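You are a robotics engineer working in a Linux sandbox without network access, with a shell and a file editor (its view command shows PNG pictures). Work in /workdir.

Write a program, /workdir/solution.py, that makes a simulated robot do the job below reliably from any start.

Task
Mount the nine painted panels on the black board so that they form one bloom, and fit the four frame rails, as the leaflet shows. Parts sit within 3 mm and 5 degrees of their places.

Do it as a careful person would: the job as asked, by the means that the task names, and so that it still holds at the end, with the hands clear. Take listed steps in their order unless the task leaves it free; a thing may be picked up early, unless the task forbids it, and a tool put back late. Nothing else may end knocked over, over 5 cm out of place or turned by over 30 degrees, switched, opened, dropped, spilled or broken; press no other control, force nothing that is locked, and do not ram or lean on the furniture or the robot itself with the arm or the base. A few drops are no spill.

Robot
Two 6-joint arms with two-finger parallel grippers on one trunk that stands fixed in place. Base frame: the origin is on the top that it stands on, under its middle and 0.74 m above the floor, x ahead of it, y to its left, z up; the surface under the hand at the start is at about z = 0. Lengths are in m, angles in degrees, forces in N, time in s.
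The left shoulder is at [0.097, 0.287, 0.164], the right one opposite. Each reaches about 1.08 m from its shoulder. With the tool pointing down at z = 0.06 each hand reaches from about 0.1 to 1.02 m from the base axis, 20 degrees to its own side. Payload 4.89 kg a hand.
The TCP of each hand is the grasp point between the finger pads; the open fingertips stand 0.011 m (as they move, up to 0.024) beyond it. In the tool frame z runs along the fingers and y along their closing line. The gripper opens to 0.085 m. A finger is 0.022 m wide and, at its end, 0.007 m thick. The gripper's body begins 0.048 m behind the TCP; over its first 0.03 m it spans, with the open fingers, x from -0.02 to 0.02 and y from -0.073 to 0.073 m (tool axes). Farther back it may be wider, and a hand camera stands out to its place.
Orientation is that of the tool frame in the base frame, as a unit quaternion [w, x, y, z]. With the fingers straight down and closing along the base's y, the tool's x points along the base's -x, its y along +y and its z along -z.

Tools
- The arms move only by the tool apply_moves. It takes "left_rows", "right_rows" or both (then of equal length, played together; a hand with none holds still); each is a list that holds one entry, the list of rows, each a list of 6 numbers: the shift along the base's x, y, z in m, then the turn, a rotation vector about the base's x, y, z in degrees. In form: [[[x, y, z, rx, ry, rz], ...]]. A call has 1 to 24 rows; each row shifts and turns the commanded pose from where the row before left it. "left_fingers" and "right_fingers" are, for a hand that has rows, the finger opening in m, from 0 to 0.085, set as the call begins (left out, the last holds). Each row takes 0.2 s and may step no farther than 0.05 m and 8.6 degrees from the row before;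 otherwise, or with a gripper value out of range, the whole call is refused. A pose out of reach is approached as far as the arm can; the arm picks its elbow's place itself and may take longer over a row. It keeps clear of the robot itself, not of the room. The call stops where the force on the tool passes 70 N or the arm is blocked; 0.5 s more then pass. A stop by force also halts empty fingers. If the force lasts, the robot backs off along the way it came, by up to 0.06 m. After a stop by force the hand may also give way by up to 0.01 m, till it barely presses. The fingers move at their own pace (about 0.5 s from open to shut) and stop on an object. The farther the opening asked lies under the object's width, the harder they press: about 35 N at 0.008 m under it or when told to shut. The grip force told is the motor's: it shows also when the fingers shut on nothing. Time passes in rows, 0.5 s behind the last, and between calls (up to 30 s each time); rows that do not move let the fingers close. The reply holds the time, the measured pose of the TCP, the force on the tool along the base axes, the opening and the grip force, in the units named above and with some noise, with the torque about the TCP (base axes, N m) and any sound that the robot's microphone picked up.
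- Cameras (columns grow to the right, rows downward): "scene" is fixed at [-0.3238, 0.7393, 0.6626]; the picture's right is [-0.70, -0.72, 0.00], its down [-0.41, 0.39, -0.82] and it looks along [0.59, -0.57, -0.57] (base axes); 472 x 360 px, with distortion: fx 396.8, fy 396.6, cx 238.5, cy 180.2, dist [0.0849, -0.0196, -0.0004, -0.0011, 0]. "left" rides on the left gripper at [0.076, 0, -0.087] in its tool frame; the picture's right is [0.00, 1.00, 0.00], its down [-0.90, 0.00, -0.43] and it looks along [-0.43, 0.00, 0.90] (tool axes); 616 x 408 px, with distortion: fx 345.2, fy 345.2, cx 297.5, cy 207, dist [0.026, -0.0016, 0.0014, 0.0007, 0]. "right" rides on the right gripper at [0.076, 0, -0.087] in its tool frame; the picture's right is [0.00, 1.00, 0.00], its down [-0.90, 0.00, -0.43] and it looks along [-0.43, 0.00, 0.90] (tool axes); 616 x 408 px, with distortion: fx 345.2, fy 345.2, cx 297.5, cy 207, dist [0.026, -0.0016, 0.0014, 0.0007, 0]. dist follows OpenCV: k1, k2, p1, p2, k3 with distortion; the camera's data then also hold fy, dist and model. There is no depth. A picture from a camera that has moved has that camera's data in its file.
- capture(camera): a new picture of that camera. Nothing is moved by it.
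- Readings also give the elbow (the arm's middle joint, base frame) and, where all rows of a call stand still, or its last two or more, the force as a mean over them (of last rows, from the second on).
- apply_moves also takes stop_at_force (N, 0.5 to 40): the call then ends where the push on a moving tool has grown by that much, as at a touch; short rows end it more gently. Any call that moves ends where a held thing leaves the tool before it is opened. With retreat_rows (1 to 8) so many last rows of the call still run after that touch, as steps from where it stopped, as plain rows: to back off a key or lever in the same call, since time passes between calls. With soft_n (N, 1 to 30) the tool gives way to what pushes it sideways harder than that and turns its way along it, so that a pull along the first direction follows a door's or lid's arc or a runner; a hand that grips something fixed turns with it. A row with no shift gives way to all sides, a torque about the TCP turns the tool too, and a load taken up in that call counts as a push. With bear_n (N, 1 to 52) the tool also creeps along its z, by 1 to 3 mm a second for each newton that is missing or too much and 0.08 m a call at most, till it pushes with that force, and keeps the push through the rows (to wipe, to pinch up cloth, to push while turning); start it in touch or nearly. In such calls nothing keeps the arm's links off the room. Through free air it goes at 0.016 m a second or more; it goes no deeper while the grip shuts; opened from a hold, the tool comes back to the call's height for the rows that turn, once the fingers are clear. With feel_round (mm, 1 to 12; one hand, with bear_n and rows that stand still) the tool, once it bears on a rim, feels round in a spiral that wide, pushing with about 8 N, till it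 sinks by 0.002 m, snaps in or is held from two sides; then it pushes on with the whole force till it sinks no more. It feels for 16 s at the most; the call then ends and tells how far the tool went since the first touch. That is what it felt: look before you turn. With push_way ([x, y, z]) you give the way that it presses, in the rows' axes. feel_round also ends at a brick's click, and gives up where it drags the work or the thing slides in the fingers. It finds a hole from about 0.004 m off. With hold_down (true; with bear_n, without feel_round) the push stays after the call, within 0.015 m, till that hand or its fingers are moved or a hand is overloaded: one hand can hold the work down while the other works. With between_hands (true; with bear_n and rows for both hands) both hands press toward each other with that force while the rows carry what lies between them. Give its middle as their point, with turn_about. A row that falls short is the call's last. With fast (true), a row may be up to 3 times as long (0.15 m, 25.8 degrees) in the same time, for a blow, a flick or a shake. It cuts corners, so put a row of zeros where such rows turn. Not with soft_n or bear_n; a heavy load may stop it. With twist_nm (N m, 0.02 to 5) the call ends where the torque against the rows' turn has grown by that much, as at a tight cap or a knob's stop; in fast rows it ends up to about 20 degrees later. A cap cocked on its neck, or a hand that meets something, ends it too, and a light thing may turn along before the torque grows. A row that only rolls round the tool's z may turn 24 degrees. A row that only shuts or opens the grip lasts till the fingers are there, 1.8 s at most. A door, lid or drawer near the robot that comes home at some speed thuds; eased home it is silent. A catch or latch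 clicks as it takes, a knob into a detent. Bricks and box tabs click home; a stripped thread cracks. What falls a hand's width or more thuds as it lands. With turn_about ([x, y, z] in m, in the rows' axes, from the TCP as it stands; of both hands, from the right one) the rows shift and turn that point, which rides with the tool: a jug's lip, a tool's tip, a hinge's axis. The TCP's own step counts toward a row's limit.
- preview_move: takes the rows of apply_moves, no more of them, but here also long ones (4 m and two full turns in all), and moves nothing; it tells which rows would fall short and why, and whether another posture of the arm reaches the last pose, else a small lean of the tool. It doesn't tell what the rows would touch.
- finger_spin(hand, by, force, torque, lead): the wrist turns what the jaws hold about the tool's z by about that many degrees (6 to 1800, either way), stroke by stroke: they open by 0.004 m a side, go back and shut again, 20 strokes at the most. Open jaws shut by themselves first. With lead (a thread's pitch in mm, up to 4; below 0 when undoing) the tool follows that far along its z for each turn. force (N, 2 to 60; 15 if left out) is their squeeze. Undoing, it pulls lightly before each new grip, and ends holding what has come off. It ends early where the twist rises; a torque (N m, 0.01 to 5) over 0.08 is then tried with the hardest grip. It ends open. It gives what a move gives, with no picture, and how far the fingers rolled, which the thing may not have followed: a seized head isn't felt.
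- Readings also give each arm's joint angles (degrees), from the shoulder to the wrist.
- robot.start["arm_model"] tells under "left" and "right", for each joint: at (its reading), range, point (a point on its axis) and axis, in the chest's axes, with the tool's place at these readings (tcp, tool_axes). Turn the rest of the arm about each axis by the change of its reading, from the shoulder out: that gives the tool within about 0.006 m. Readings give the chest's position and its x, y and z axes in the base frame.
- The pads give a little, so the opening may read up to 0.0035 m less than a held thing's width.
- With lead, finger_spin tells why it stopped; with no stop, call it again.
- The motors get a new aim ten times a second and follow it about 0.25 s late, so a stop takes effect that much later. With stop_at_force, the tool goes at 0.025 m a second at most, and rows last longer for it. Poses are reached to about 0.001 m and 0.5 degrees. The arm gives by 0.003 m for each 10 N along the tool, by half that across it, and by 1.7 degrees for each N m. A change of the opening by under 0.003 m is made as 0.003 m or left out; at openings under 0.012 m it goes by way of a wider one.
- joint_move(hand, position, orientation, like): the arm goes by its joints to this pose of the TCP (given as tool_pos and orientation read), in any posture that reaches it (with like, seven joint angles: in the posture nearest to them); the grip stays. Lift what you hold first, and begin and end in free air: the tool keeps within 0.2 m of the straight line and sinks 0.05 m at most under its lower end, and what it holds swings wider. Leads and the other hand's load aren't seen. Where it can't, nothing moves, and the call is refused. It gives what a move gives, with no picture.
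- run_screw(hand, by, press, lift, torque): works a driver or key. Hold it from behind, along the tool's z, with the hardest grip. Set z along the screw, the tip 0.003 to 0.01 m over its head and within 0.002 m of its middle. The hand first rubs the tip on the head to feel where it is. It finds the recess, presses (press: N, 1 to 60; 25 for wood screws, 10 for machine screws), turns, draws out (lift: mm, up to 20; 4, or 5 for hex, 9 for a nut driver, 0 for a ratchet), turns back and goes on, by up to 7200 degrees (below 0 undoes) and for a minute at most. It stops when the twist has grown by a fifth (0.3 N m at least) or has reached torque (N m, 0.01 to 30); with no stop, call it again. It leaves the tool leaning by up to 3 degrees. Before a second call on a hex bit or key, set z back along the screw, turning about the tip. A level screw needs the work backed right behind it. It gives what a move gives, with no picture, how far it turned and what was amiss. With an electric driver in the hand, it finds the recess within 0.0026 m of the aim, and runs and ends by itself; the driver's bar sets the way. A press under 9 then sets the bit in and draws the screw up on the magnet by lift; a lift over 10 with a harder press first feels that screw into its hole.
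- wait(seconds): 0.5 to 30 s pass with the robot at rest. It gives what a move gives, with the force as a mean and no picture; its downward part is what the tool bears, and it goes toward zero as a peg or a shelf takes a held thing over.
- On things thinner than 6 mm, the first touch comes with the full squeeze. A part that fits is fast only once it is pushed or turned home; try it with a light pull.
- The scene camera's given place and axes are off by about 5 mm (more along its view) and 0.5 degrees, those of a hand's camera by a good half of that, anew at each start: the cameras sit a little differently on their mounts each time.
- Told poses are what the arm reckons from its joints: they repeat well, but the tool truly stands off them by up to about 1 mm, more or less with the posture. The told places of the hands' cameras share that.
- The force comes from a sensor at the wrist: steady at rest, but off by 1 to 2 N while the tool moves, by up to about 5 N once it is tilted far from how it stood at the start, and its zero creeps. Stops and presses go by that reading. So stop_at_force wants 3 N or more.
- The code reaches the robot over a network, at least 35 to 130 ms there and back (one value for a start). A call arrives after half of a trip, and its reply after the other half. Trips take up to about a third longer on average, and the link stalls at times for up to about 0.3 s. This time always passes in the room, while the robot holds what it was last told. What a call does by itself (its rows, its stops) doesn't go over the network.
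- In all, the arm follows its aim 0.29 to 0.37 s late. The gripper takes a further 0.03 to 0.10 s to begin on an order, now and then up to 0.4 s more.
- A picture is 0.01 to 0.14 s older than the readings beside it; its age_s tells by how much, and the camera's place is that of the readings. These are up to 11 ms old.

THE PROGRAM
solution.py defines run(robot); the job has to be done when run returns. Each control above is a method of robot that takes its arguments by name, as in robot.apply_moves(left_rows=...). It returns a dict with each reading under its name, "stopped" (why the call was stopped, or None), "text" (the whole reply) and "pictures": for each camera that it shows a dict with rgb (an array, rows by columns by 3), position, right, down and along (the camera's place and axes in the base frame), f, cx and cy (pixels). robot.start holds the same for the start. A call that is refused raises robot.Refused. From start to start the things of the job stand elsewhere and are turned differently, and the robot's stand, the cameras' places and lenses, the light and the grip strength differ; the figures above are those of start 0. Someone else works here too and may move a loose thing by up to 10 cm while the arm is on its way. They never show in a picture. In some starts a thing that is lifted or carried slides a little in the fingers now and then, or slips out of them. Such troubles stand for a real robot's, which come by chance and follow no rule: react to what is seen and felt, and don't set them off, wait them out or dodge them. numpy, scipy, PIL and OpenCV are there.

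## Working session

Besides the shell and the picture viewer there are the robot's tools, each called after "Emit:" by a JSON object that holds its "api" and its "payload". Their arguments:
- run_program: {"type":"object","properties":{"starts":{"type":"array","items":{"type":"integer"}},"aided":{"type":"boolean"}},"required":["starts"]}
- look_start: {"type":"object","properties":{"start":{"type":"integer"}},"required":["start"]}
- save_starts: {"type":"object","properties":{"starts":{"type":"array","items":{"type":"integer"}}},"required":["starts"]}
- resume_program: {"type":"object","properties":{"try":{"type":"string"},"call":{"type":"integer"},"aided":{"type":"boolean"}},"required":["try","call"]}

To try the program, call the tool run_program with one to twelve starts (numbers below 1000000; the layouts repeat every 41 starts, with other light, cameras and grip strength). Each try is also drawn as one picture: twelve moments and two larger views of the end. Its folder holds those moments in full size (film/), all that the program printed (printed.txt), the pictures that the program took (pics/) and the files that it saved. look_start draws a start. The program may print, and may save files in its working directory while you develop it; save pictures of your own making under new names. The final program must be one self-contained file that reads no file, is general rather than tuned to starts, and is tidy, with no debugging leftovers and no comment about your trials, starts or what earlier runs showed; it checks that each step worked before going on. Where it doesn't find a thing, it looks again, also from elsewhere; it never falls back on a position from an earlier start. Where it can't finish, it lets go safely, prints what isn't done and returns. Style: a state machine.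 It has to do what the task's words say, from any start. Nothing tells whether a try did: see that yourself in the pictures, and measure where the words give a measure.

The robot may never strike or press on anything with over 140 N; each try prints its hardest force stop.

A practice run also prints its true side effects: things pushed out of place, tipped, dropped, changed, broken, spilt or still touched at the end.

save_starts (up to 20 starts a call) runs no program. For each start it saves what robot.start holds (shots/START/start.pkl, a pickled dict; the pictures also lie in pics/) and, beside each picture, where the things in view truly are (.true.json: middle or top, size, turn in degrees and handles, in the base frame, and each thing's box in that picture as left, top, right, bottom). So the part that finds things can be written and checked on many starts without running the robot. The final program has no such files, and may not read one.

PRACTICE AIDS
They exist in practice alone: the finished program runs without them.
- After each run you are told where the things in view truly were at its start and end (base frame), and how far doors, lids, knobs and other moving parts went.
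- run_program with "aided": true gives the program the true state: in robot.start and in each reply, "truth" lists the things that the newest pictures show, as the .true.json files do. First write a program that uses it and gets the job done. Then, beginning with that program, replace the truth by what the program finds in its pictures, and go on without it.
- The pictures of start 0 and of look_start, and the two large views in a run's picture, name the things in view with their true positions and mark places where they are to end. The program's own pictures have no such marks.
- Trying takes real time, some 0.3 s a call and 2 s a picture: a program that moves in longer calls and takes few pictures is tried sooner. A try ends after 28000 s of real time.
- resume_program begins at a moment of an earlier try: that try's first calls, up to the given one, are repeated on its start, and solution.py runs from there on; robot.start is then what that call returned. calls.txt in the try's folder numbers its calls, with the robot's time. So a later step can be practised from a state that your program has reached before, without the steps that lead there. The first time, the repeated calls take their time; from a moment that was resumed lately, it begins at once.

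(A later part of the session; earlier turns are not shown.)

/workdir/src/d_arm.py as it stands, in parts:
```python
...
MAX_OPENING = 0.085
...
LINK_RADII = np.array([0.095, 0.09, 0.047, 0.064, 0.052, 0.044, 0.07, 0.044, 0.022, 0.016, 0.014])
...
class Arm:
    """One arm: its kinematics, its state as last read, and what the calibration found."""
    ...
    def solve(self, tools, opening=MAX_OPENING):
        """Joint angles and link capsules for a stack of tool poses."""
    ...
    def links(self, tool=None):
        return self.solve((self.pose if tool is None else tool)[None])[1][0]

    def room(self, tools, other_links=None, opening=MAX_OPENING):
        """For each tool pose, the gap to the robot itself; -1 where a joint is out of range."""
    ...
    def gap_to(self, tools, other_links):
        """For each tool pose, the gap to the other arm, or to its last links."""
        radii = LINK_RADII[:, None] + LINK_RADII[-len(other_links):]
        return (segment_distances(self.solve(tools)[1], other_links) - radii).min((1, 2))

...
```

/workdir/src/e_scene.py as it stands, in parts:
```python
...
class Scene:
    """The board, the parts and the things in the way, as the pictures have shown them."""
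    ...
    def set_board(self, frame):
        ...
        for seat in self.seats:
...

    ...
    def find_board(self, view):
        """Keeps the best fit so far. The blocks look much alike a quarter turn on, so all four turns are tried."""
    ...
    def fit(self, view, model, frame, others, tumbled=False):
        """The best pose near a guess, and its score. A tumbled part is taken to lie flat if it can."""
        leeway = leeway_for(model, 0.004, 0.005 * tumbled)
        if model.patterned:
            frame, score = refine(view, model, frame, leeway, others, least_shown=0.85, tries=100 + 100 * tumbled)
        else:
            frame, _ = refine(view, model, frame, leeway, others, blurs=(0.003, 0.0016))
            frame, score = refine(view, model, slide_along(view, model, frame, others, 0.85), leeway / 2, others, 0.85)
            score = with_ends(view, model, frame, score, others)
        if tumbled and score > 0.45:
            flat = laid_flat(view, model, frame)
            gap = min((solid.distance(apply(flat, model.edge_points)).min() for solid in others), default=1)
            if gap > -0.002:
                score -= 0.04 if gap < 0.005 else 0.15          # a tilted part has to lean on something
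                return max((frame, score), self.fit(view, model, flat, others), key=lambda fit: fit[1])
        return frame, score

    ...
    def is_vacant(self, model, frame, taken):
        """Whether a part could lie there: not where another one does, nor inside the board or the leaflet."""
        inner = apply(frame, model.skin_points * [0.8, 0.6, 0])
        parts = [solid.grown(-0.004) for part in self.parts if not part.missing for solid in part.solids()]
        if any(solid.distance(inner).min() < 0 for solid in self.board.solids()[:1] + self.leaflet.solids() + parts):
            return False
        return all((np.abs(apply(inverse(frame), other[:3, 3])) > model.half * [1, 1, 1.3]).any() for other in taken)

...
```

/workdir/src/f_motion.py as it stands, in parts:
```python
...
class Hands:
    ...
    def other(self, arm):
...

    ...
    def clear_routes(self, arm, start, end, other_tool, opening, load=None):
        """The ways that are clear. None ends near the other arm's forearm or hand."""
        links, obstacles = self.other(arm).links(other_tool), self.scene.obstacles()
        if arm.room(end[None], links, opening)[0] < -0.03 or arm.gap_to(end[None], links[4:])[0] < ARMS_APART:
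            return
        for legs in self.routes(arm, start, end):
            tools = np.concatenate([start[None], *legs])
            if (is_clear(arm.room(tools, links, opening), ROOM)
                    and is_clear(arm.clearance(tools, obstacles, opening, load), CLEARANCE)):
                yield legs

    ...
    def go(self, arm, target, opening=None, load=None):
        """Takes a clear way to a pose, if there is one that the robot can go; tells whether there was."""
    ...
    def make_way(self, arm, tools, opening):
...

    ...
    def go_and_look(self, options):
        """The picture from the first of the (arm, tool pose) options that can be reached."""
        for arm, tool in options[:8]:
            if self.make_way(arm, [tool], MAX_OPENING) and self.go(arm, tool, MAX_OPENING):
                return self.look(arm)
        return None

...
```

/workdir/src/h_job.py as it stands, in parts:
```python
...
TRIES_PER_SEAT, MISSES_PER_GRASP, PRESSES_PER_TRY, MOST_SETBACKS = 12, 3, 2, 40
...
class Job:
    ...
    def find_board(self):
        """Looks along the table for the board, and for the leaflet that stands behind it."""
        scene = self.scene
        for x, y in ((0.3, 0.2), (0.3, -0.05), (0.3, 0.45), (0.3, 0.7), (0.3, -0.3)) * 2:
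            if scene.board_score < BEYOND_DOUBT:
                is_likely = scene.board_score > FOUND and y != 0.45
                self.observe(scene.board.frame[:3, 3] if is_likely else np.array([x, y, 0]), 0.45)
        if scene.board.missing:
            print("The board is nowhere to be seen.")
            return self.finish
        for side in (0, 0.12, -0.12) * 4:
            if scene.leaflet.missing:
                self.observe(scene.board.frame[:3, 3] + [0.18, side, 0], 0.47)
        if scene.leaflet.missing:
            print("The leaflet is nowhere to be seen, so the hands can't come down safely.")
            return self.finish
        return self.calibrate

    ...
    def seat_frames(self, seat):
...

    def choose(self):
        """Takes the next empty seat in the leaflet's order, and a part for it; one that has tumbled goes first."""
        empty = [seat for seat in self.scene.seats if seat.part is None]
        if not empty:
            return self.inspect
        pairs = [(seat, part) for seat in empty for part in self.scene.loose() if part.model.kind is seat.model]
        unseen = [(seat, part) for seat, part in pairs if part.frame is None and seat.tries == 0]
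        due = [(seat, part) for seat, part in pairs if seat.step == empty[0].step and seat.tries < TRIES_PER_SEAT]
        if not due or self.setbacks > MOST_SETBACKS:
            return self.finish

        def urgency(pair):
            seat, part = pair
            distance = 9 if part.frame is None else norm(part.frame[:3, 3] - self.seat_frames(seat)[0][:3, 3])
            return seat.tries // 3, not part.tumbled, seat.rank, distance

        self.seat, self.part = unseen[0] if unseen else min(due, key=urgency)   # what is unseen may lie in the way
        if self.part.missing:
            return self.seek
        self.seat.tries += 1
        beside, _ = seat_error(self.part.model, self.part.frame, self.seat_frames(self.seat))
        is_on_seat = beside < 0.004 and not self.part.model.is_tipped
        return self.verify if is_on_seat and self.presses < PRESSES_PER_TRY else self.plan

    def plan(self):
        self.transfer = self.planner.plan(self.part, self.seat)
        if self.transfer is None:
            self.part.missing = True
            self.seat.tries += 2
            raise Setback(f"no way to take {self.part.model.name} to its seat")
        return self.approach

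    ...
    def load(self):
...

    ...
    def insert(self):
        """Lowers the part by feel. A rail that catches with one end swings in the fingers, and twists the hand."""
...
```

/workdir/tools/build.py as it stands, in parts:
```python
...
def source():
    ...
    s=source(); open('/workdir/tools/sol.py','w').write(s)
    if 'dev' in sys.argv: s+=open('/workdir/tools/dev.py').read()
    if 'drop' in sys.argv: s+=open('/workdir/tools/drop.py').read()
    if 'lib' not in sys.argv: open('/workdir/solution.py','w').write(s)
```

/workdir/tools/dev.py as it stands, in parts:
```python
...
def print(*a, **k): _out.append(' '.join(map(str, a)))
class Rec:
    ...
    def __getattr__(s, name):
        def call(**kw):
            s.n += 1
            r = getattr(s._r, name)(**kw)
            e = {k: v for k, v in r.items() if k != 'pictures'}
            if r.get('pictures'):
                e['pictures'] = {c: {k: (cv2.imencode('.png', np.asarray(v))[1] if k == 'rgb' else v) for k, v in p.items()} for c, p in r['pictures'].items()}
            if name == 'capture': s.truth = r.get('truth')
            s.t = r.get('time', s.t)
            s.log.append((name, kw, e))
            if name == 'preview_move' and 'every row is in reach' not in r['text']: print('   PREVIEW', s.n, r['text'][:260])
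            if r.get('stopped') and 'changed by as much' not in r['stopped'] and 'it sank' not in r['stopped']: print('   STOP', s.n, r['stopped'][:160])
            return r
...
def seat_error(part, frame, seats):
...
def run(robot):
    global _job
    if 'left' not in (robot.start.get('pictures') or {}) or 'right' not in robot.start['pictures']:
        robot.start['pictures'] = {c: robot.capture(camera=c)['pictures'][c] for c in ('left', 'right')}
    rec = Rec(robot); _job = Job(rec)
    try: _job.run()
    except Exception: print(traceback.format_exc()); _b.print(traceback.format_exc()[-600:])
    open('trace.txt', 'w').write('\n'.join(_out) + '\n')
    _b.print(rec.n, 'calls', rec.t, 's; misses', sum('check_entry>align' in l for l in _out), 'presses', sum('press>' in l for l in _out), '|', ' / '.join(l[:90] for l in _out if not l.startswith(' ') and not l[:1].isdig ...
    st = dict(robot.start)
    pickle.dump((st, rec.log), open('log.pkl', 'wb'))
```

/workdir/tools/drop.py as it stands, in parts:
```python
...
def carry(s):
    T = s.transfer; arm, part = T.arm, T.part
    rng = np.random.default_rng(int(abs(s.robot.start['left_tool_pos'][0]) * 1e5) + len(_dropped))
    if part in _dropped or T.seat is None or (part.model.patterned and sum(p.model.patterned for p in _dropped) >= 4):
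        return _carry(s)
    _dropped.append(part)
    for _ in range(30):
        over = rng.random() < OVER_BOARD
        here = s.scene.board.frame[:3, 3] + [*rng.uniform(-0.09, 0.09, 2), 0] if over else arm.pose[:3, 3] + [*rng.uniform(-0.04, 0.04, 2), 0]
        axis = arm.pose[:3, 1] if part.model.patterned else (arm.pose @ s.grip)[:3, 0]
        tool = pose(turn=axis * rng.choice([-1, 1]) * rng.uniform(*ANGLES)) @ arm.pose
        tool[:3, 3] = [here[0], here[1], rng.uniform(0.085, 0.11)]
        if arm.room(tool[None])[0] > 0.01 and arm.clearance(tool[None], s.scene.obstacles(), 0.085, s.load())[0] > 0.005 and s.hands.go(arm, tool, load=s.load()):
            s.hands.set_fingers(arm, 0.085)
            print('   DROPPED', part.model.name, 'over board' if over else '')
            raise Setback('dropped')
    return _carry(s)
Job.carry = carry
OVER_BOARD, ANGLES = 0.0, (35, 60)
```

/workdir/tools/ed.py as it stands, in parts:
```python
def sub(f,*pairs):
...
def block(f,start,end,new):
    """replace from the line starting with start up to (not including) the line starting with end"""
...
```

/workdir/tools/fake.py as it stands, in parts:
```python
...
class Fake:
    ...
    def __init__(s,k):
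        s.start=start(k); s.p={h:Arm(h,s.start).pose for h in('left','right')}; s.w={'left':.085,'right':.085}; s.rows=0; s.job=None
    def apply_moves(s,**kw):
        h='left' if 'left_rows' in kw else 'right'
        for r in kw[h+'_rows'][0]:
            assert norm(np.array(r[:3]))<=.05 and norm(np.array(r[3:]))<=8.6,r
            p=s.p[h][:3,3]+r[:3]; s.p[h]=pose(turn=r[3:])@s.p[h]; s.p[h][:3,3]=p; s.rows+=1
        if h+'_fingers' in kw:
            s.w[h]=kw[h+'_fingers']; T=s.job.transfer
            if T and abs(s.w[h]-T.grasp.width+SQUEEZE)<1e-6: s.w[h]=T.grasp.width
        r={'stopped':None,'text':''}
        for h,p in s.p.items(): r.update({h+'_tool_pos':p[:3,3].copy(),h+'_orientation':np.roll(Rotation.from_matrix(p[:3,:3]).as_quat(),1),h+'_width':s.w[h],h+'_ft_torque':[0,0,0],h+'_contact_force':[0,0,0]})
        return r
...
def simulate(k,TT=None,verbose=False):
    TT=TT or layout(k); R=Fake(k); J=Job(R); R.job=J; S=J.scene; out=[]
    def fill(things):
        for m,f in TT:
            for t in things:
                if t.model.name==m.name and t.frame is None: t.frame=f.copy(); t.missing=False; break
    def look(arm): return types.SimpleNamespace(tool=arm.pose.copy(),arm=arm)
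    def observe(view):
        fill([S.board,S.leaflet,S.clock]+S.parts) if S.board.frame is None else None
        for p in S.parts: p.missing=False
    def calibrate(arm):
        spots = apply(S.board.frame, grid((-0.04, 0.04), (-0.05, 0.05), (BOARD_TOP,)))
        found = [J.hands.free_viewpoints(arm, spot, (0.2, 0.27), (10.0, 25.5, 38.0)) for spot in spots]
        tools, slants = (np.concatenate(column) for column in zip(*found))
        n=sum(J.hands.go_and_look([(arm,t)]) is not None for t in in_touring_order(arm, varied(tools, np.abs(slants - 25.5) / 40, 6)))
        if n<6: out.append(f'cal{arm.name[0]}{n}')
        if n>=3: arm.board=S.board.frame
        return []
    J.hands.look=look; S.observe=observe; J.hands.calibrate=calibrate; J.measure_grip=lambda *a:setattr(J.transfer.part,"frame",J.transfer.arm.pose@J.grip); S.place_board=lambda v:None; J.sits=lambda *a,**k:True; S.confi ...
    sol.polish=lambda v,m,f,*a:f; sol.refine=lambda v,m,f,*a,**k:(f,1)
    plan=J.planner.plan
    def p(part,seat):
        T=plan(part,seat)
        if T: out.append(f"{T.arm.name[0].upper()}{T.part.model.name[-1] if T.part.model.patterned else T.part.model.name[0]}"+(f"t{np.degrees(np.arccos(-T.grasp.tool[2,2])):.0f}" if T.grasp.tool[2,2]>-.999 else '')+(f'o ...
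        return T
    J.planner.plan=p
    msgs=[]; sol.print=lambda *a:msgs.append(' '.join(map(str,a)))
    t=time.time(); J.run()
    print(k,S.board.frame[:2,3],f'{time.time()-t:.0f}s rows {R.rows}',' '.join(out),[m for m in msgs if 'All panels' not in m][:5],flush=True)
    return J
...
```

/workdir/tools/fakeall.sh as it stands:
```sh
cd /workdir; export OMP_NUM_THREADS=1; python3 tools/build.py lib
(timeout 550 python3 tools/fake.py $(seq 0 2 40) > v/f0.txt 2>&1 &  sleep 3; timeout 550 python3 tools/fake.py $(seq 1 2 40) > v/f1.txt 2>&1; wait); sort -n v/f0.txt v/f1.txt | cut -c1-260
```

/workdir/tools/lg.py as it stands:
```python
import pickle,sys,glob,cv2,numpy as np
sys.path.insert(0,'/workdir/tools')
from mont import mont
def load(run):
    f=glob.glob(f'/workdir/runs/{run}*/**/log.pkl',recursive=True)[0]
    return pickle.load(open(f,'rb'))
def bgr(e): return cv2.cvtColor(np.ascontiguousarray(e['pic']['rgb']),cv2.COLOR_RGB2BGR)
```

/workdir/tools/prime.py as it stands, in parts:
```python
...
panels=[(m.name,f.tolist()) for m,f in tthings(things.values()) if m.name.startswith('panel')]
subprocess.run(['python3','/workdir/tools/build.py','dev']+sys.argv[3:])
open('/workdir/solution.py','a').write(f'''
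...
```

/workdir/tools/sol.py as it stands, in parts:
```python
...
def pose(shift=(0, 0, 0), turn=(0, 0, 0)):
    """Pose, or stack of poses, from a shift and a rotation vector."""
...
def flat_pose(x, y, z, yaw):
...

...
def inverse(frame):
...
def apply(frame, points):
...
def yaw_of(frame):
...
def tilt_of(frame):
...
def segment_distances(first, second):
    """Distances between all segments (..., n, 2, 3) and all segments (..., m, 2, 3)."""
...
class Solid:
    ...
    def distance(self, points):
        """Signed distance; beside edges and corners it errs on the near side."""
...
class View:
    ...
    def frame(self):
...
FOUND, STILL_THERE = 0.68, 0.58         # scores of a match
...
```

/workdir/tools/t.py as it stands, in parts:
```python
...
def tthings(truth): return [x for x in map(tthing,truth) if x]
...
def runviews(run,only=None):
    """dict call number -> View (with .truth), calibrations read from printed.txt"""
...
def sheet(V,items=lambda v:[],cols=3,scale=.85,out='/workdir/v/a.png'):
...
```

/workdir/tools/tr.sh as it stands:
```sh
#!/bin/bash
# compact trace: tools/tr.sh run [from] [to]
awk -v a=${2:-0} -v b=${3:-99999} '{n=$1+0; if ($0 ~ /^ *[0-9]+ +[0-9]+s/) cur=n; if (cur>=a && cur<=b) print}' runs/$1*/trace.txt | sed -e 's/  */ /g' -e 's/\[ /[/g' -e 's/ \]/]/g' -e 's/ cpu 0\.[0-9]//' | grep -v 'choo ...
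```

```bash
cd /workdir; cat > /tmp/e.py <<'E'
import sys; sys.path.insert(0,'/workdir/tools')
from ed import *
block('h_job','        for x, y in ((0.3, 0.2), (0.3, -0.05)','        if scene.board.missing:\n            print','''        for y in (0.2, -0.05, 0.45, 0.7, -0.3) * 2:
            if scene.board_score < BEYOND_DOUBT:
                self.observe(np.array([0.3, y, 0]), 0.45)
            if FOUND < scene.board_score < BEYOND_DOUBT:
                self.observe(scene.board.frame[:3, 3], 0.4)
''')
sub('tools/fake.py',"s.rows=0; s.job=None","s.rows=0; s.job=None; s.gap=[1,1]",
"        for r in kw[h+'_rows'][0]:\n","        P=[]\n        for r in kw[h+'_rows'][0]:\n",
"s.rows+=1\n","s.rows+=1; P.append(s.p[h].copy())\n        a=s.job.hands.arms[h=='right']; L=s.job.hands.other(a).links(); s.gap=np.minimum(s.gap,[a.gap_to(np.array(P),L).min(),a.gap_to(np.array(P),L[4:]).min()])\n",
"rows {R.rows}'","rows {R.rows} gap {R.gap}'",
"        for p in S.parts: p.missing=False\n","        for p in S.parts: p.missing=False\n        S.board_score=1\n")
E
python3 /tmp/e.py; bash tools/fakeall.sh | cut -c1-200
```

```text
0 [0.282 0.08 ] 8s rows 1487 gap [0.033 0.033] L3 L1 L9 L7 L4 L6t10 L8 L2t20 L5t30o12 Rs Rso18 Rl Rl []
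1 [0.332 0.43 ] 15s rows 1518 gap [-0.001 -0.   ] calr5 L9t30~ L3 L7t10 L9t10 L1 L4 L6 L8t10 L2 L5 Lst10 Ls Ll Llt30o12 []
2 [ 0.332 -0.07 ] 12s rows 1537 gap [0.048 0.048] R1 L7 L9 L3 L6 L4t20 L8 L2t40o18 L5t10 Rs Rst10 Rl Rlo6 []
3 [0.332 0.08 ] 9s rows 1628 gap [0.03  0.054] L7 R9 L3 L1 L4 L6 L2 L8t10 L5 Rs Rs Rl Llo18 []
4 [0.332 0.03 ] 8s rows 1491 gap [0.071 0.161] L7 L1 L9t10 L3 R4 L8t10 L2 L6 L5 Rs Rst10 Rl Rlt10o6 []
5 [0.332 0.03 ] 7s rows 1404 gap [0.029 0.029] L1 L3 L9 L7 L4t10 L6 L2t40 L8 L5 Rs Rs Rl Ll []
6 [0.332 0.03 ] 8s rows 1656 gap [0.021 0.039] L7t20 R1t20 L9 L3 L8 L2 R4 L6 L5 Rs Rs Rl Rl []
7 [0.332 0.03 ] 7s rows 1468 gap [0.029 0.029] L1 L9 L3 L7 L8t10 L4 L6t10 L2t20 L5t10 Rs Rs Rl Ll []
8 [0.332 0.53 ] 14s rows 1543 gap [0.001 0.026] L1 L7 L9t10 L3 L2t30 L6t40 L4 L8t10 L5 Ls Ls Ll Llo35 []
9 [0.332 0.03 ] 11s rows 1465 gap [0.039 0.062] L7 L1 L9 L3 L4 L6t10 L2t40o18 L8 R5t10 Rs Rs Rl Rl []
10 [0.332 0.13 ] 11s rows 1705 gap [0.031 0.055] L1 L9 L3 L7 R4 L8 L6t30 L2 L5 Ls Rs Ll Llo25 []
11 [ 0.332 -0.07 ] 7s rows 1624 gap [0.033 0.033] R9 L3 L7 L1t40o6 L4 R6 L2t10 L8 L5 Rs Rs Ll Rlt10 []
12 [ 0.332 -0.07 ] 7s rows 1470 gap [0.041 0.048] L1 L7 R9 L3 L8 L2t10 L4 L6 L5t20 Ls Rs Rl Rl []
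13 [0.332 0.13 ] 7s rows 1568 gap [0.046 0.113] L9t10 L1 L7 L3t10 L4t20 L8 L6t20 L2 L5 Rs Lst10 Ll Rl []
14 [0.332 0.03 ] 7s rows 1486 gap [0.071 0.161] L7t10 L1 L3 L9 L4 L6 L2t40o6 L8 L5 Rs Rst10 Rl Rl []
15 [0.332 0.08 ] 11s rows 1573 gap [0.039 0.053] L1 L7 L3t50o35 L9t10 L4 L2t30 L8 L6 L5 Rs Ls Rl Rl []
16 [0.282 0.03 ] 7s rows 1432 gap [0.036 0.039] L9t10 L1 L3 L7 L4t10 L8t20 L2t30o18 L6 L5 Rs Rs Ll Rlo18 []
17 [0.332 0.43 ] 9s rows 1533 gap [-0.001 -0.   ] calr5 L1 L7t10 L3 L9t10 L2 L6 L4 L8t10 L5t20~ L5 Ls Ls Ll Llt30 []
18 [ 0.332 -0.07 ] 6s rows 1518 gap [0.03 0.03] L1 R9 L7 L3 L8 L2 L4t40 L6 L5t10 Rs Rst10 Ll Rl []
19 [ 0.332 -0.07 ] 8s rows 1815 gap [0.03 0.03] L7 R1 R9 R3 R8 L4 L2 L6t10 L5 Rs Rs Ll Rlt20o18 []
20 [ 0.332 -0.07 ] 7s rows 1631 gap [0.027 0.027] R3 L7 R9 L1 L4 L2t10 L8 L6t30 L5 Rs Rs Ll Rlt10 []
21 [ 0.332 -0.07 ] 7s rows 1593 gap [0.029 0.029] L7 L3 L1t10 L9t10 L4 R6 L8 R2 R5 Ls Rs Rl Rlt10 []
22 [0.332 0.03 ] 6s rows 1451 gap [0.062 0.161] L7 L1 L9t10 L3t30 L4 L8 L2 L6t10 L5 Rs Rs Rl Rl []
23 [ 0.332 -0.07 ] 7s rows 1502 gap [0.048 0.048] L7 L9 L3 L1 R6 L8 L4 L2t20 L5 Rs Rs Rl Rl []
24 [ 0.332 -0.07 ] 28s rows 1733 gap [0.037 0.037] L7 R1 R9 L3t20 L4 L2 R6 L8 L5 Rs Rst20o50 Ll Rlt10 []
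25 [0.332 0.03 ] 7s rows 1482 gap [0.087 0.161] L7 L1 L9 L3 L8 L6 L4 L2t10 R5 Rs Rs Rl Rl []
26 [0.332 0.03 ] 7s rows 1455 gap [0.084 0.161] L7t10 L1 L3 L9 L4 L6 L2t30 L8 L5t20 Rs Rst20 Rl Rl []
27 [ 0.332 -0.02 ] 7s rows 1662 gap [0.038 0.038] R1 L9 L7t10 L3 L8 L2 L4t40 L6 L5 Rs Rs Ll Rlt10 []
28 [ 0.332 -0.07 ] 8s rows 1561 gap [0.048 0.048] L1 L7 R3 L9t30 L8 L2 L4 L6 L5 Rs Rst10 Rlt10 Rl []
29 [0.282 0.13 ] 11s rows 1601 gap [0.026 0.039] L7 L3 L1t10 L9 L8t40o12~ L8 L6t10 L4 L2 L5t30 Ls Ls Ll Rl []
30 [ 0.332 -0.07 ] 9s rows 1775 gap [0.026 0.026] R7 L1 R3 L9 L8 L4t20 L2 R6 L5 Ls Rst10 Ll Rlo18 []
31 [ 0.332 -0.07 ] 7s rows 1735 gap [0.025 0.025] R7 R1 L3 L9 L2 L4 R8 L6 R5 Rs Rst10 Ll Rlt10 []
32 [ 0.282 -0.02 ] 10s rows 1656 gap [0.02  0.027] L1 L7 L3 L9 L6 L8 L4t10 L2t30 L5 Rs Ls Rl Rlo25 []
33 [0.332 0.53 ] 6s rows 1615 gap [0.001 0.026] L1 L7 L9t10 L3t10 L4 L6 L8t10 L2 L5 Lst10 Ls Ll Llt20 []
34 [ 0.332 -0.02 ] 8s rows 1585 gap [0.038 0.038] L9 L3 L1t10 L7t40 L6 R4 L8 L2t20 L5 Rs Rs Rl Rl []
35 [ 0.332 -0.02 ] 6s rows 1546 gap [0.038 0.038] L7 L1t40o12 L9 L3t10 R2t10 L4 L8 L6 L5 Rs Rs Rl Rl []
36 [0.332 0.03 ] 7s rows 1560 gap [0.025 0.025] L1 L3 L9t10 L7 L4 L2 R8 L6t10 L5 Rs Rs Rl Ll []
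37 [ 0.282 -0.07 ] 16s rows 1834 gap [0.029 0.029] R1 L3 L7 L9 L4 L2t10 R6 L8t40o12~ L8 L5 Ls Ls Rlt10 Rlo12 []
38 [0.332 0.03 ] 6s rows 1407 gap [0.062 0.161] L1t10 L7 L3t30 L9 L4 L2 L8 L6 L5 Rs Rs Rl Rl []
39 [ 0.282 -0.02 ] 6s rows 1427 gap [0.069 0.186] L1 L9 L7 L3t40o6 L4 L2t10 L6 L8 L5 Rs Rs Rl Rl []
40 [ 0.332 -0.07 ] 11s rows 1622 gap [0.048 0.048] L7 R3 L9 L1t10 L8 L4 L6 L2 R5 Rs Rst10 Rlt10 Rlo35 []
```

```bash
cd /workdir/tools; cat > x.py <<'E'
from fake import *
import traceback
_a=Fake.apply_moves
def am(s,**kw):
    h='left' if 'left_rows' in kw else 'right'; a=s.job.hands.arms[h=='right']; L=s.job.hands.other(a).links(); p=s.p[h].copy(); P=[p]
    for r in kw[h+'_rows'][0]:
        q=p[:3,3]+r[:3]; p=pose(turn=r[3:])@p; p[:3,3]=q; P.append(p)
    P=np.array(P); G=segment_distances(a.solve(P)[1],L)-LINK_RADII[:,None]-LINK_RADII
    if G.min()<.018:
        i,m,o=np.unravel_index(G.argmin(),G.shape); print(h,[f.name for f in traceback.extract_stack()[3:-2]],'row',i,len(P),'mine',m,'other',o,G.min((1,2))[[0,i,-1]],P[-1][:3,3],s.job.hands.other(a).pose[:3,3])
    return _a(s,**kw)
Fake.apply_moves=am
for k in (1,8): simulate(k)
E
OMP_NUM_THREADS=1 python3 x.py
```

```text
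right ['calibrate', 'calibrate', '<genexpr>', 'go_and_look', 'go', 'follow'] row 8 11 mine 8 other 1 [ 0.037 -0.001 -0.001] [0.335 0.317 0.153] [0.282 0.606 0.38 ]
left ['calibrate', 'calibrate', '<genexpr>', 'go_and_look', 'make_way', '<genexpr>', 'go', 'follow'] row 0 9 mine 1 other 8 [-0.001 -0.001  0.048] [0.349 0.445 0.38 ] [0.335 0.317 0.153]
1 [0.332 0.43 ] 15s rows 1518 gap [-0.001 -0.   ] calr5 L9t30~ L3 L7t10 L9t10 L1 L4 L6 L8t10 L2 L5 Lst10 Ls Ll Llt30o12 []
right ['calibrate', 'calibrate', '<genexpr>', 'go_and_look', 'go', 'follow'] row 8 11 mine 6 other 2 [0.039 0.001 0.001] [0.372 0.407 0.153] [-0.039  0.693  0.38 ]
right ['calibrate', 'calibrate', '<genexpr>', 'go_and_look', 'go', 'follow'] row 0 8 mine 6 other 2 [0.001 0.001 0.014] [0.372 0.45  0.098] [-0.039  0.693  0.38 ]
right ['calibrate', 'calibrate', '<genexpr>', 'go_and_look', 'go', 'follow'] row 1 25 mine 6 other 2 [0.014 0.012 0.037] [0.38  0.467 0.102] [-0.039  0.693  0.38 ]
8 [0.332 0.53 ] 13s rows 1543 gap [0.001 0.026] L1 L7 L9t10 L3 L2t30 L6t40 L4 L8t10 L5 Ls Ls Ll Llo35 []
```

```bash
cd /workdir; cat > /tmp/e.py <<'E'
import sys; sys.path.insert(0,'/workdir/tools')
from ed import *
sub('f_motion',"None ends near the other arm's forearm or hand.","None ends near the other arm, but for its base and shoulder.","links[4:]","links[2:]",
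'''            if self.make_way(arm, [tool], MAX_OPENING) and self.go(arm, tool, MAX_OPENING):
                return self.look(arm)
''','''            if self.make_way(arm, [tool], MAX_OPENING) and arm.room(tool[None], self.other(arm).links())[0] > 0:
                if self.go(arm, tool, MAX_OPENING):
                    return self.look(arm)
''')
E
python3 /tmp/e.py; cd tools; export OMP_NUM_THREADS=1; python3 fake.py 1 8 17 33 32 10 | cut -c1-200;  python3 tipped.py r 0 8 9 17; cat > x.py <<'E'
from t import *
# board finding from the first pictures of earlier runs
for d in ['032_start459','032_start466','032_start488']:
    V=runviews(d,range(1,15)); st,log=pickle.load(open(f'/workdir/runs/{d}/log.pkl','rb')); S=Scene([Arm(h,st) for h in('left','right')])
    for n,v in V.items():
        v.arm.mount=inverse(v.tool)@v.cam; t=time.time()
        if S.board_score<BEYOND_DOUBT: S.find_board(v); print(d,n,S.board_score,S.board.frame[:2,3],yaw_of(S.board.frame),time.time()-t)
E
python3 x.py
```

```text
1 [0.332 0.43 ] 14s rows 1516 gap [0.032 0.082] calr4 L9t30~ L3 L7t10 L9t10 L1 L4 L6 L8t10 L2 L5 Lst10 Ls Ll Llt30o12 []
8 [0.332 0.53 ] 13s rows 1499 gap [0.032 0.048] calr4 L1 L7 L9t10 L3 L2t30 L6t40 L4 L8t10 L5 Ls Ls Ll Llo35 []
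17 [0.332 0.43 ] 10s rows 1530 gap [0.032 0.049] calr4 L1 L7t10 L3 L9t10 L2 L6 L4 L8t10 L5t20~ L5 Ls Ls Ll Llt30 []
33 [0.332 0.53 ] 8s rows 1574 gap [0.032 0.036] calr4 L1 L7 L9t10 L3t10 L4 L6 L8t10 L2 L5 Lst10 Ls Ll Llt20 []
32 [ 0.282 -0.02 ] 9s rows 1656 gap [0.02  0.027] L1 L7 L3 L9 L6 L8 L4t10 L2t30 L5 Rs Ls Rl Rlo25 []
10 [0.332 0.13 ] 10s rows 1705 gap [0.031 0.055] L1 L9 L3 L7 R4 L8 L6t30 L2 L5 Ls Rs Ll Llo25 []
0 0 long rail T1 [ 0.37  -0.142] | 8s l t0 hand@[ 0.38 -0.16] t45/45 >[ 0.38 -0.16] t0 up z0.000 | 1s r t0 SEAT
8 8 long rail T0 [0.356 0.312] | 7s l t0 hand@[0.14 0.17] t45/45 >[0.14 0.17] t0 up z0.000 | 0s l t10 SEAT
9 9 short rail T2 [ 0.408 -0.146] | 8s l t0 hand@[0.38 0.24] t45/45 >[0.38 0.24] t0 T0 z0.000 | 8s l t0 hand@[0.38 0.21] t45/45 >[0.38 0.21] t0 up z0.000 | 1s l t0 SEAT
17 17 long rail T2 [0.297 0.194] | 7s l t0 hand@[0.17 0.07] t45/45 >[0.17 0.07] t0 T0 z0.000 | 7s l t0 hand@[0.17 0.07] t45/45 >[0.17 0.07] t0 up z0.000 | 1s l t0 SEAT
032_start459 6 0.8437200465394805 [0.328 0.529] 0.6049410946395741 0.7258844375610352
032_start459 10 0.921344211101532 [0.329 0.529] 0.1349160504193395 1.0701024532318115
032_start466 6 0.9541482439407936 [0.33  0.079] 0.2210308123053174 0.7147688865661621
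032_start488 6 0.9423129303909059 [ 0.283 -0.071] -0.2289375408013062 0.7983765602111816
```

```bash
cd /workdir; for s in 454 486 490; do echo "== $s"; W=190 bash tools/tr.sh 032_start$s | grep -B4 -A7 "left the\|has left" | sed -e 's/ | [ls]\[.*//' ; done
```

```text
== 454
 361 569s verify>choose left short rail err [0. -0.2 -0.6] 0.0 tilt 0.4/0 | off [-0.2 -0.4 -0.6] [-0.1 -0.6 179.9] max 0.7 -0.4
 365 569s plan>approach right long rail at [0.365 -0.133 0.011] w 0.018 tilt 0 cost 1.4 open 0.040 out 0.000 rel 0.0055 SEAT
 365 576s approach>grasp err [0.9 0.5 -0.] -0.0 tilt 0.0/0
 371 582s grasp>lift w 0.0179 F [0. -0.2 0.]
 STOP 375 stopped in row 5 (right hand): the held thing left the tool; the commanded pose is now the measured one
lift: the right arm did not get through: stopped in row 5 (right hand): the held thing left the tool; the commanded pose is now the measured one
 375 585s let_go>choose 
 376 585s choose>seek far long rail try 1
 376 589s cpu 4.3 seek>choose missing | long rail [0.357 -0.134 0.011] yaw 4 err [1.2 0.2 0.] -0.1 tilt 0.0/0
 380 589s plan>approach left long rail at [0.357 -0.134 0.011] w 0.018 tilt 0 cost 1.4 open 0.040 out 0.000 rel 0.0055 SEAT
 380 608s cpu 1.4 approach>grasp err [0.6 0.4 -0.3] -0.1 tilt 0.0/0
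 390 615s grasp>lift w 0.0179 F [0.7 0.4 0.5]
 396 626s align>insert B [-0.9 0.4] 0.34 slid [-0.2 -0. -0.2] [0. -0.5 -0.1] rel 0.0055 err [-0.1 0.7 0.1] 0.0 tilt 0.6/0
== 486
 325 480s plan>approach right short rail at [0.396 -0.192 0.011] w 0.018 tilt 0 cost 1.4 open 0.040 out 0.000 rel 0.0055 SEAT
 325 491s approach>grasp err [1.2 -0.2 -0.2] -0.4 tilt 0.0/0
 333 497s grasp>lift w 0.0180 F [-0.9 0.3 2.4]
 339 505s align>insert B [-0.1 0.1] -0.09 slid [0. 0.8 0.7] [-0.1 0.4 0.1] rel 0.0055 err [1.2 0.5 -0.6] 0.0 tilt 0.2/0
insert: short rail has left the fingers
 344 507s recover>let_go 
 344 510s let_go>choose 
 346 510s choose>seek right short rail try 1
 346 514s cpu 6.9 seek>choose missing | short rail TIPPED2 [0.332 -0.125 0.011] yaw -180 err [-0.2 0.3 -9.] 0.1 tilt 0.0/0
 350 514s cpu19.3 plan>approach right short rail TIPPED2 at [0.332 -0.125 0.011] w 0.018 tilt 40 cost 7.4 open 0.022 out 0.000 rel 0.0 RELAY [0.32 -0.199 0.011]
 350 550s cpu 1.6 approach>grasp err [0.1 0.6 -8.9] -0.2 tilt 0.0/0
 357 557s grasp>lift w 0.0180 F [-0.9 -0.4 -1.2]
== 490
 261 380s verify>choose panel 2 err [-0.3 -0. 0.1] 0.4 tilt 0.6/0 | off [0.3 0.3 0.1] [0.5 0.2 0.3] max 0.6 0.5
 263 380s plan>approach left panel 6 at [0.46 0.221 0.009] w 0.048 tilt 0 cost 0.0 open 0.070 out 0.000 rel 0.0 SEAT
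 263 386s approach>grasp err [-0.2 0.1 -0.3] 0.2 tilt 0.0/0
 269 391s grasp>lift w 0.0480 F [0.6 -0.5 0.9]
 STOP 275 stopped in row 13 (left hand): the held thing left the tool; the commanded pose is now the measured one
carry: the left arm did not get through: stopped in row 13 (left hand): the held thing left the tool; the commanded pose is now the measured one
 275 396s recover>let_go 
 275 399s let_go>choose 
 277 399s choose>seek panel 6 try 1
 277 402s cpu 1.6 seek>choose missing | panel 6 [0.421 0.125 0.009] yaw 150 err [-0.3 0.2 0.] -0.3 tilt 0.0/0
 281 402s plan>approach left panel 6 at [0.421 0.125 0.009] w 0.048 tilt 0 cost 0.0 open 0.070 out 0.000 rel 0.0 SEAT
 281 408s cpu 3.0 approach>grasp err [-0. 0.3 -0.4] -0.1 tilt 0.0/0
 287 416s grasp>lift w 0.0480 F [0.2 0. 1.2]
```

```bash
cd /workdir; W=200 bash tools/tr.sh 032_start486 345 420; cat > /tmp/e.py <<'E'
import sys; sys.path.insert(0,'/workdir/tools')
from ed import *
sub('e_scene','''            gap = min((solid.distance(apply(flat, model.edge_points)).min() for solid in others), default=1)
''','''            points = apply(flat, np.vstack([model.edge_points, model.edge_points * [1, 1, 0.55]]))
            gap = min((solid.distance(points).min() for solid in others), default=1)
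''','''inner = apply(frame, model.skin_points * [0.8, 0.6, 0])''','''inner = apply(frame, model.edge_points * [0.8, 0.6, 0.6])''')
E
python3 /tmp/e.py; cd tools; cat > x.py <<'E'
from t import *
run='032_start486'; V=runviews(run,range(344,362)); print(list(V))
st,log=pickle.load(open(f'/workdir/runs/{run}/log.pkl','rb'))
allT={}
for n,k,e in log[:350]:
    for m,f in tthings(e.get('truth') or []): allT[m.name,round(f[1,3]/.03) if 'rail' in m.name else 0]=(m,f)
for n in list(V)[:1]:
    v=V[n]; S=Scene([v.arm]); 
    for (nm,_),(m,f) in allT.items():
        t=next((t for t in [S.board,S.leaflet,S.clock]+S.parts[:9] if t.model.name==nm),None)
        if t: t.frame=f; t.missing=False
    for s,p in zip(S.seats[:9],S.parts): s.part=p
    S.set_board(v.arm.board)
    for (x,y,yaw),p in zip([(.332,-.125,0),(.332,-.296,0),(.316,-.253,2),(.359,-.338,2)],S.parts[9:]): p.frame=flat_pose(x,y,.011,yaw); p.missing=False; p.evidence={p.model:300,p.model.tipped[0]:0}
    p=S.parts[9]; p.frame[2,3]=.03; p.missing=p.tumbled=True
    S.observe(v); print(p.missing,p.model.name,p.model.is_tipped,p.frame[:3,3],tilt_of(p.frame),[round(x) for x in p.evidence.values()])
    sheet([v],lambda v:[(p.model,p.frame)],1,1.6)
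E
python3 x.py
```

```text
 346 510s choose>seek right short rail try 1
 346 514s cpu 6.9 seek>choose missing | short rail TIPPED2 [0.332 -0.125 0.011] yaw -180 err [-0.2 0.3 -9.] 0.1 tilt 0.0/0 | s[320, -26, 266, 416, 341, 128, 87, 354] l[493, 979] s[465, 195] l[1319, 15
 350 514s cpu19.3 plan>approach right short rail TIPPED2 at [0.332 -0.125 0.011] w 0.018 tilt 40 cost 7.4 open 0.022 out 0.000 rel 0.0 RELAY [0.32 -0.199 0.011]
 350 550s cpu 1.6 approach>grasp err [0.1 0.6 -8.9] -0.2 tilt 0.0/0
 357 557s grasp>lift w 0.0180 F [-0.9 -0.4 -1.2]
 366 578s insert>release dz -2.0 calls 1 F [-1.3 1.8 3.]
 370 583s cpu 8.0 plan>approach left short rail TIPPED2 at [0.32 -0.199 0.011] w 0.018 tilt 0 cost 1.4 open 0.040 out 0.000 rel 0.0 RELAY [0.35 0.161 0.081]
 370 609s cpu 2.5 approach>choose err [0.4 -0.1 -0.4] -0.1 tilt 0.0/0
 380 609s plan>approach right short rail at [0.319 -0.198 0.011] w 0.018 tilt 0 cost 1.4 open 0.040 out 0.000 rel 0.0055 SEAT
 380 629s cpu 2.1 approach>grasp err [1.5 0.1 0.] -0.1 tilt 0.0/0
 390 636s grasp>lift w 0.0180 F [0. -0.6 1.5]
 396 645s align>insert B [0.2 -0.5] -0.17 slid [0.1 -0.1 1.] [0.2 0.3 -0.1] rel 0.0055 err [0.8 1.4 -1.4] 0.1 tilt 0.2/1
 400 647s insert>work_in dz 5.2 calls 1 F [-2. 0.5 0.8]
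 401 674s work_in>check_entry dz -2.5 calls 3 F [4.3 -6.3 8.3]
 404 675s check_entry>release slid [-0.2 1.2 -1.] [0.1 0.7 -1.7] rel 0.0055 | off [-0.9 0.2 -0.7] [-0.3 -0.3 -0.3] max 1.4 -0.1 err [-0. 0.4 -0.7] -0.4 tilt 0.4/0
 411 687s verify>choose left short rail err [0.5 1.2 -0.5] 0.1 tilt 0.4/0 | off [-0.1 -0.3 -0.5] [-0.4 -0.1 0.] max 0.5 -0.2
 415 687s plan>approach right short rail at [0.332 -0.296 0.011] w 0.018 tilt 0 cost 1.4 open 0.032 out 0.000 rel 0.0055 SEAT
 415 694s approach>grasp err [0.9 -0.2 0.1] 0.0 tilt 0.0/0
[350, 357]
False short rail True [ 0.332 -0.125  0.017] 2.094533085548804 [370, 292, 100, 448, 434, 241, 43, 362]
```

View /workdir/v/a.png

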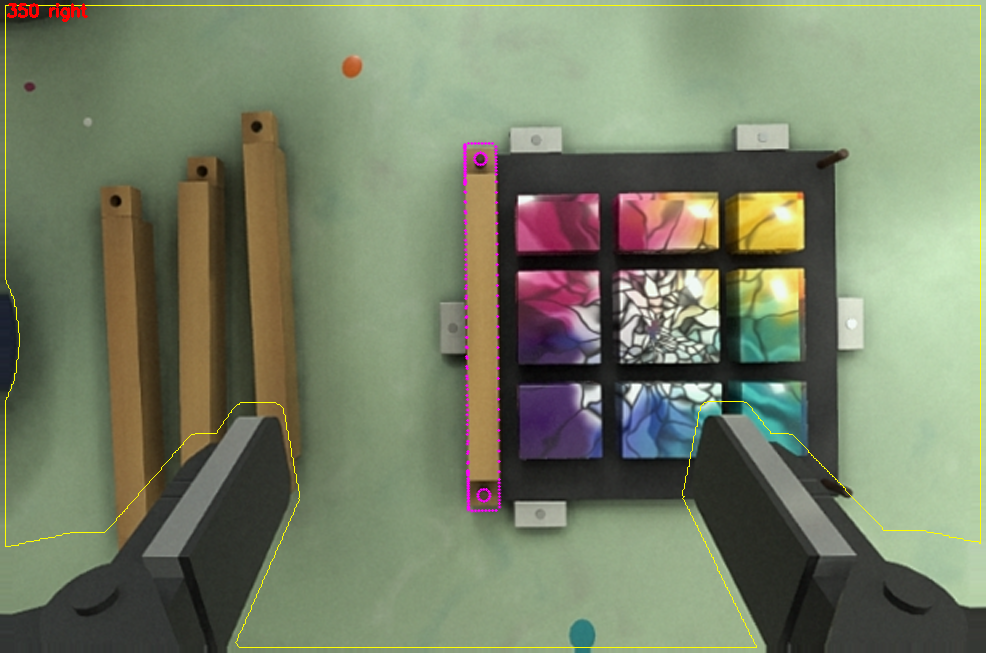

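```bash
cd /workdir; cat > /tmp/e.py <<'E'
import sys; sys.path.insert(0,'/workdir/tools')
from ed import *
block('h_job','        if self.part.missing:\n            return self.seek\n        self.seat.tries += 1','    def plan(self)','''        is_on_seat = self.presses < PRESSES_PER_TRY and self.part.frame is not None and not self.part.model.is_tipped
        is_on_seat = is_on_seat and seat_error(self.part.model, self.part.frame, self.seat_frames(self.seat))[0] < 0.004
        if self.part.missing and not is_on_seat:
            return self.seek
        self.seat.tries += 1
        return self.verify if is_on_seat else self.plan

''')
sub('tools/dev.py',"            s.n += 1\n","            s.n += 1\n            if s.n > 1500: raise KeyboardInterrupt\n","    except Exception: print(traceback","    except (Exception, KeyboardInterrupt): print(traceback")
sub('tools/drop.py',"sum(p.model.patterned for p in _dropped) >= 4)","(sum(p.model.patterned for p in _dropped) >= 3 or s.seat.rank < _RANK))",
"rng.uniform(0.085, 0.11)]","rng.uniform(*HEIGHTS)]","OVER_BOARD, ANGLES = 0.0, (35, 60)","OVER_BOARD, ANGLES, HEIGHTS, _RANK = 1.0, (0, 15), (0.065, 0.085), 1")
E
python3 /tmp/e.py; python3 tools/build.py dev drop; awk 'length>120{print FILENAME": "FNR}' src/*.py
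```

```text
(no output)
```

Emit:
{"api": "run_program", "payload": {"starts": [459,496,497,501], "aided": true}}

```text
start 459: the program ran to its end; ended at 923 s after 580 calls; force stops 0; side effects: none; picture: runs/033_start459/film.png
truly, at the start (base frame, m): painted panel middle [0.321, 0.789, 0.009], turned -98.0 degrees; painted panel middle [0.163, 0.562, 0.009], turned 11.0 degrees; painted panel middle [0.366, 0.906, 0.009], turned -113.0 degrees; painted panel middle [0.386, 0.982, 0.009], turned -122.0 degrees; painted panel middle [0.141, 0.773, 0.009], turned 58.0 degrees; painted panel middle [0.585, 0.761, 0.009], turned -6.0 degrees; painted panel middle [0.449, 0.722, 0.009], turned -25.0 degrees; painted panel middle [0.137, 0.935, 0.009], turned 87.0 degrees; painted panel middle [0.131, 0.688, 0.009], turned 40.0 degrees; short frame rail middle [0.29, 0.358, 0.011], turned 2.0 degrees; long frame rail middle [0.324, 0.314, 0.011], turned 1.0 degrees; short frame rail middle [0.404, 0.239, 0.011], turned 14.0 degrees; long frame rail middle [0.414, 0.137, 0.011], turned -179.0 degrees; poured clock face middle [0.337, 0.07, 0.034], turned -70.0 degrees; drying puck middle [0.337, 0.07, 0.015], turned -90.0 degrees; clock case middle [0.357, -0.15, 0.021], turned -90.0 degrees
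truly, at the end (base frame, m): painted panel middle [0.387, 0.595, 0.018], turned -90.0 degrees; painted panel middle [0.387, 0.535, 0.018], turned -90.0 degrees; painted panel middle [0.386, 0.47, 0.018], turned -90.0 degrees; painted panel middle [0.326, 0.595, 0.018], turned -90.0 degrees; painted panel middle [0.327, 0.535, 0.018], turned -90.0 degrees; painted panel middle [0.326, 0.47, 0.018], turned -90.0 degrees; painted panel middle [0.271, 0.594, 0.018], turned -90.0 degrees; painted panel middle [0.271, 0.534, 0.018], turned -90.0 degrees; painted panel middle [0.271, 0.469, 0.018], turned -90.0 degrees; short frame rail middle [0.331, 0.424, 0.02], turned 0.0 degrees; long frame rail middle [0.233, 0.53, 0.02], turned 90.0 degrees; short frame rail middle [0.331, 0.635, 0.02], turned 0.0 degrees; long frame rail middle [0.43, 0.53, 0.02], turned 90.0 degrees; back board middle [0.331, 0.53, 0.016], turned -90.0 degrees; peg board middle [0.284, -0.38, 0.01], turned -90.0 degrees; clock movement middle [0.421, -0.314, 0.027], turned -8.0 degrees
580 calls 922.6 s; misses 0 presses 0 | carry: dropped / carry: dropped / carry: dropped / carry: dropped / carry: dropped / carry: dropped / align: long rail has swung too far in the fingers / carry: dropped / All panels and rails are seated.

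start 496: the program ran to its end; ended at 866 s after 563 calls; force stops 0; side effects: none; picture: runs/033_start496/film.png
truly, at the start (base frame, m): painted panel middle [0.474, 0.188, 0.009], turned -70.0 degrees; painted panel middle [0.41, 0.284, 0.009], turned -73.0 degrees; painted panel middle [0.362, 0.481, 0.009], turned 157.0 degrees; painted panel middle [0.174, 0.004, 0.009], turned 66.0 degrees; painted panel middle [0.269, 0.251, 0.009], turned -123.0 degrees; painted panel middle [0.529, 0.386, 0.009], turned 10.0 degrees; painted panel middle [0.153, 0.11, 0.009], turned -139.0 degrees; painted panel middle [0.173, 0.24, 0.009], turned 129.0 degrees; painted panel middle [0.293, 0.347, 0.009], turned -52.0 degrees; short frame rail middle [0.344, -0.146, 0.011], turned 173.0 degrees; long frame rail middle [0.382, -0.2, 0.011], turned -3.0 degrees; short frame rail middle [0.307, -0.278, 0.011], turned -2.0 degrees; long frame rail middle [0.304, -0.342, 0.011], turned -170.0 degrees; framing leaflet middle [0.617, 0.064, 0.133], turned -90.0 degrees; back board middle [0.332, 0.03, 0.016], turned -90.0 degrees; poured clock face middle [0.337, -0.43, 0.034], turned -70.0 degrees
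truly, at the end (base frame, m): painted panel middle [0.387, 0.095, 0.018], turned -90.0 degrees; painted panel middle [0.388, 0.034, 0.018], turned -89.0 degrees; painted panel middle [0.388, -0.031, 0.018], turned -90.0 degrees; painted panel middle [0.326, 0.094, 0.018], turned -90.0 degrees; painted panel middle [0.327, 0.034, 0.018], turned -90.0 degrees; painted panel middle [0.328, -0.031, 0.018], turned -90.0 degrees; painted panel middle [0.271, 0.094, 0.018], turned -91.0 degrees; painted panel middle [0.272, 0.034, 0.018], turned -90.0 degrees; painted panel middle [0.272, -0.031, 0.018], turned -90.0 degrees; short frame rail middle [0.333, -0.076, 0.02], turned -180.0 degrees; long frame rail middle [0.43, 0.029, 0.02], turned -90.0 degrees; short frame rail middle [0.331, 0.134, 0.02], turned 0.0 degrees; long frame rail middle [0.234, 0.029, 0.02], turned 90.0 degrees; back board middle [0.332, 0.029, 0.016], turned -90.0 degrees; framing leaflet middle [0.617, 0.064, 0.133], turned -90.0 degrees; poured clock face middle [0.337, -0.43, 0.034], turned -70.0 degrees
563 calls 866.2 s; misses 0 presses 0 | carry: dropped / carry: dropped / carry: dropped / carry: dropped / carry: dropped / carry: dropped / carry: dropped / All panels and rails are seated.

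start 497: the program ran to its end; ended at 1145 s after 661 calls; force stops 0; side effects: none; picture: runs/033_start497/film.png
truly, at the start (base frame, m): painted panel middle [0.295, 0.25, 0.009], turned -22.0 degrees; painted panel middle [0.215, 0.451, 0.009], turned -135.0 degrees; painted panel middle [0.404, 0.323, 0.009], turned -104.0 degrees; painted panel middle [0.257, 0.352, 0.009], turned -12.0 degrees; painted panel middle [0.41, 0.208, 0.009], turned -165.0 degrees; painted panel middle [0.388, 0.411, 0.009], turned -16.0 degrees; painted panel middle [0.448, 0.511, 0.009], turned -85.0 degrees; painted panel middle [0.519, 0.235, 0.009], turned -138.0 degrees; short frame rail middle [0.254, -0.153, 0.011], turned -4.0 degrees; long frame rail middle [0.332, -0.197, 0.011], turned 0.0 degrees; short frame rail middle [0.339, -0.249, 0.011], turned 0.0 degrees; long frame rail middle [0.283, -0.292, 0.011], turned -2.0 degrees; framing leaflet middle [0.601, -0.099, 0.133], turned -101.0 degrees; back board middle [0.332, 0.03, 0.016], turned -90.0 degrees
truly, at the end (base frame, m): painted panel middle [0.387, 0.095, 0.018], turned -90.0 degrees; painted panel middle [0.387, 0.035, 0.018], turned -90.0 degrees; painted panel middle [0.386, -0.03, 0.018], turned -90.0 degrees; painted panel middle [0.327, 0.095, 0.018], turned -90.0 degrees; painted panel middle [0.327, 0.035, 0.018], turned -90.0 degrees; painted panel middle [0.326, -0.03, 0.018], turned -90.0 degrees; painted panel middle [0.271, 0.095, 0.018], turned -89.0 degrees; painted panel middle [0.271, 0.035, 0.018], turned -90.0 degrees; painted panel middle [0.271, -0.03, 0.018], turned -90.0 degrees; short frame rail middle [0.331, 0.136, 0.02], turned 0.0 degrees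; long frame rail middle [0.233, 0.031, 0.02], turned -90.0 degrees; short frame rail middle [0.331, -0.075, 0.02], turned 0.0 degrees; long frame rail middle [0.43, 0.031, 0.02], turned 90.0 degrees; back board middle [0.331, 0.03, 0.016], turned -90.0 degrees; framing leaflet middle [0.601, -0.099, 0.133], turned -101.0 degrees
661 calls 1145.0 s; misses 0 presses 0 | carry: dropped / carry: dropped / carry: dropped / carry: dropped / carry: dropped / carry: dropped / carry: dropped / All panels and rails are seated.

start 501: the program ran to its end; ended at 1160 s after 679 calls; force stops 0; side effects: none; picture: runs/033_start501/film.png
truly, at the start (base frame, m): painted panel middle [0.183, 0.16, 0.009], turned 160.0 degrees; painted panel middle [0.178, 0.397, 0.009], turned 70.0 degrees; painted panel middle [0.438, 0.48, 0.009], turned 132.0 degrees; painted panel middle [0.486, 0.016, 0.009], turned -9.0 degrees; painted panel middle [0.163, 0.294, 0.009], turned -23.0 degrees; painted panel middle [0.304, 0.341, 0.009], turned -99.0 degrees; painted panel middle [0.149, 0.074, 0.009], turned -40.0 degrees; painted panel middle [0.579, 0.352, 0.009], turned 42.0 degrees; painted panel middle [0.406, 0.319, 0.009], turned -80.0 degrees; short frame rail middle [0.362, -0.128, 0.011], turned 172.0 degrees; long frame rail middle [0.3, -0.184, 0.011], turned 177.0 degrees; short frame rail middle [0.288, -0.228, 0.011], turned 1.0 degrees; long frame rail middle [0.35, -0.329, 0.011], turned -16.0 degrees; framing leaflet middle [0.654, -0.003, 0.133], turned -87.0 degrees; clock leaflet middle [0.646, -0.65, 0.133], turned -90.0 degrees; back board middle [0.332, 0.03, 0.016], turned -90.0 degrees
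truly, at the end (base frame, m): painted panel middle [0.387, 0.096, 0.018], turned -90.0 degrees; painted panel middle [0.387, 0.036, 0.018], turned -90.0 degrees; painted panel middle [0.388, -0.029, 0.018], turned -90.0 degrees; painted panel middle [0.326, 0.095, 0.018], turned -90.0 degrees; painted panel middle [0.327, 0.035, 0.018], turned -90.0 degrees; painted panel middle [0.327, -0.029, 0.018], turned -90.0 degrees; painted panel middle [0.271, 0.095, 0.018], turned -89.0 degrees; painted panel middle [0.271, 0.035, 0.018], turned -90.0 degrees; painted panel middle [0.272, -0.03, 0.018], turned -89.0 degrees; short frame rail middle [0.332, -0.075, 0.02], turned -180.0 degrees; long frame rail middle [0.43, 0.031, 0.02], turned -90.0 degrees; short frame rail middle [0.331, 0.136, 0.02], turned 0.0 degrees; long frame rail middle [0.234, 0.031, 0.02], turned -90.0 degrees; back board middle [0.332, 0.031, 0.016], turned -90.0 degrees; framing leaflet middle [0.654, -0.003, 0.133], turned -87.0 degrees; poured clock face middle [0.337, -0.43, 0.034], turned -70.0 degrees
679 calls 1160.4 s; misses 0 presses 0 | carry: dropped / carry: dropped / carry: dropped / carry: dropped / carry: dropped / carry: dropped / carry: dropped / All panels and rails are seated.
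```

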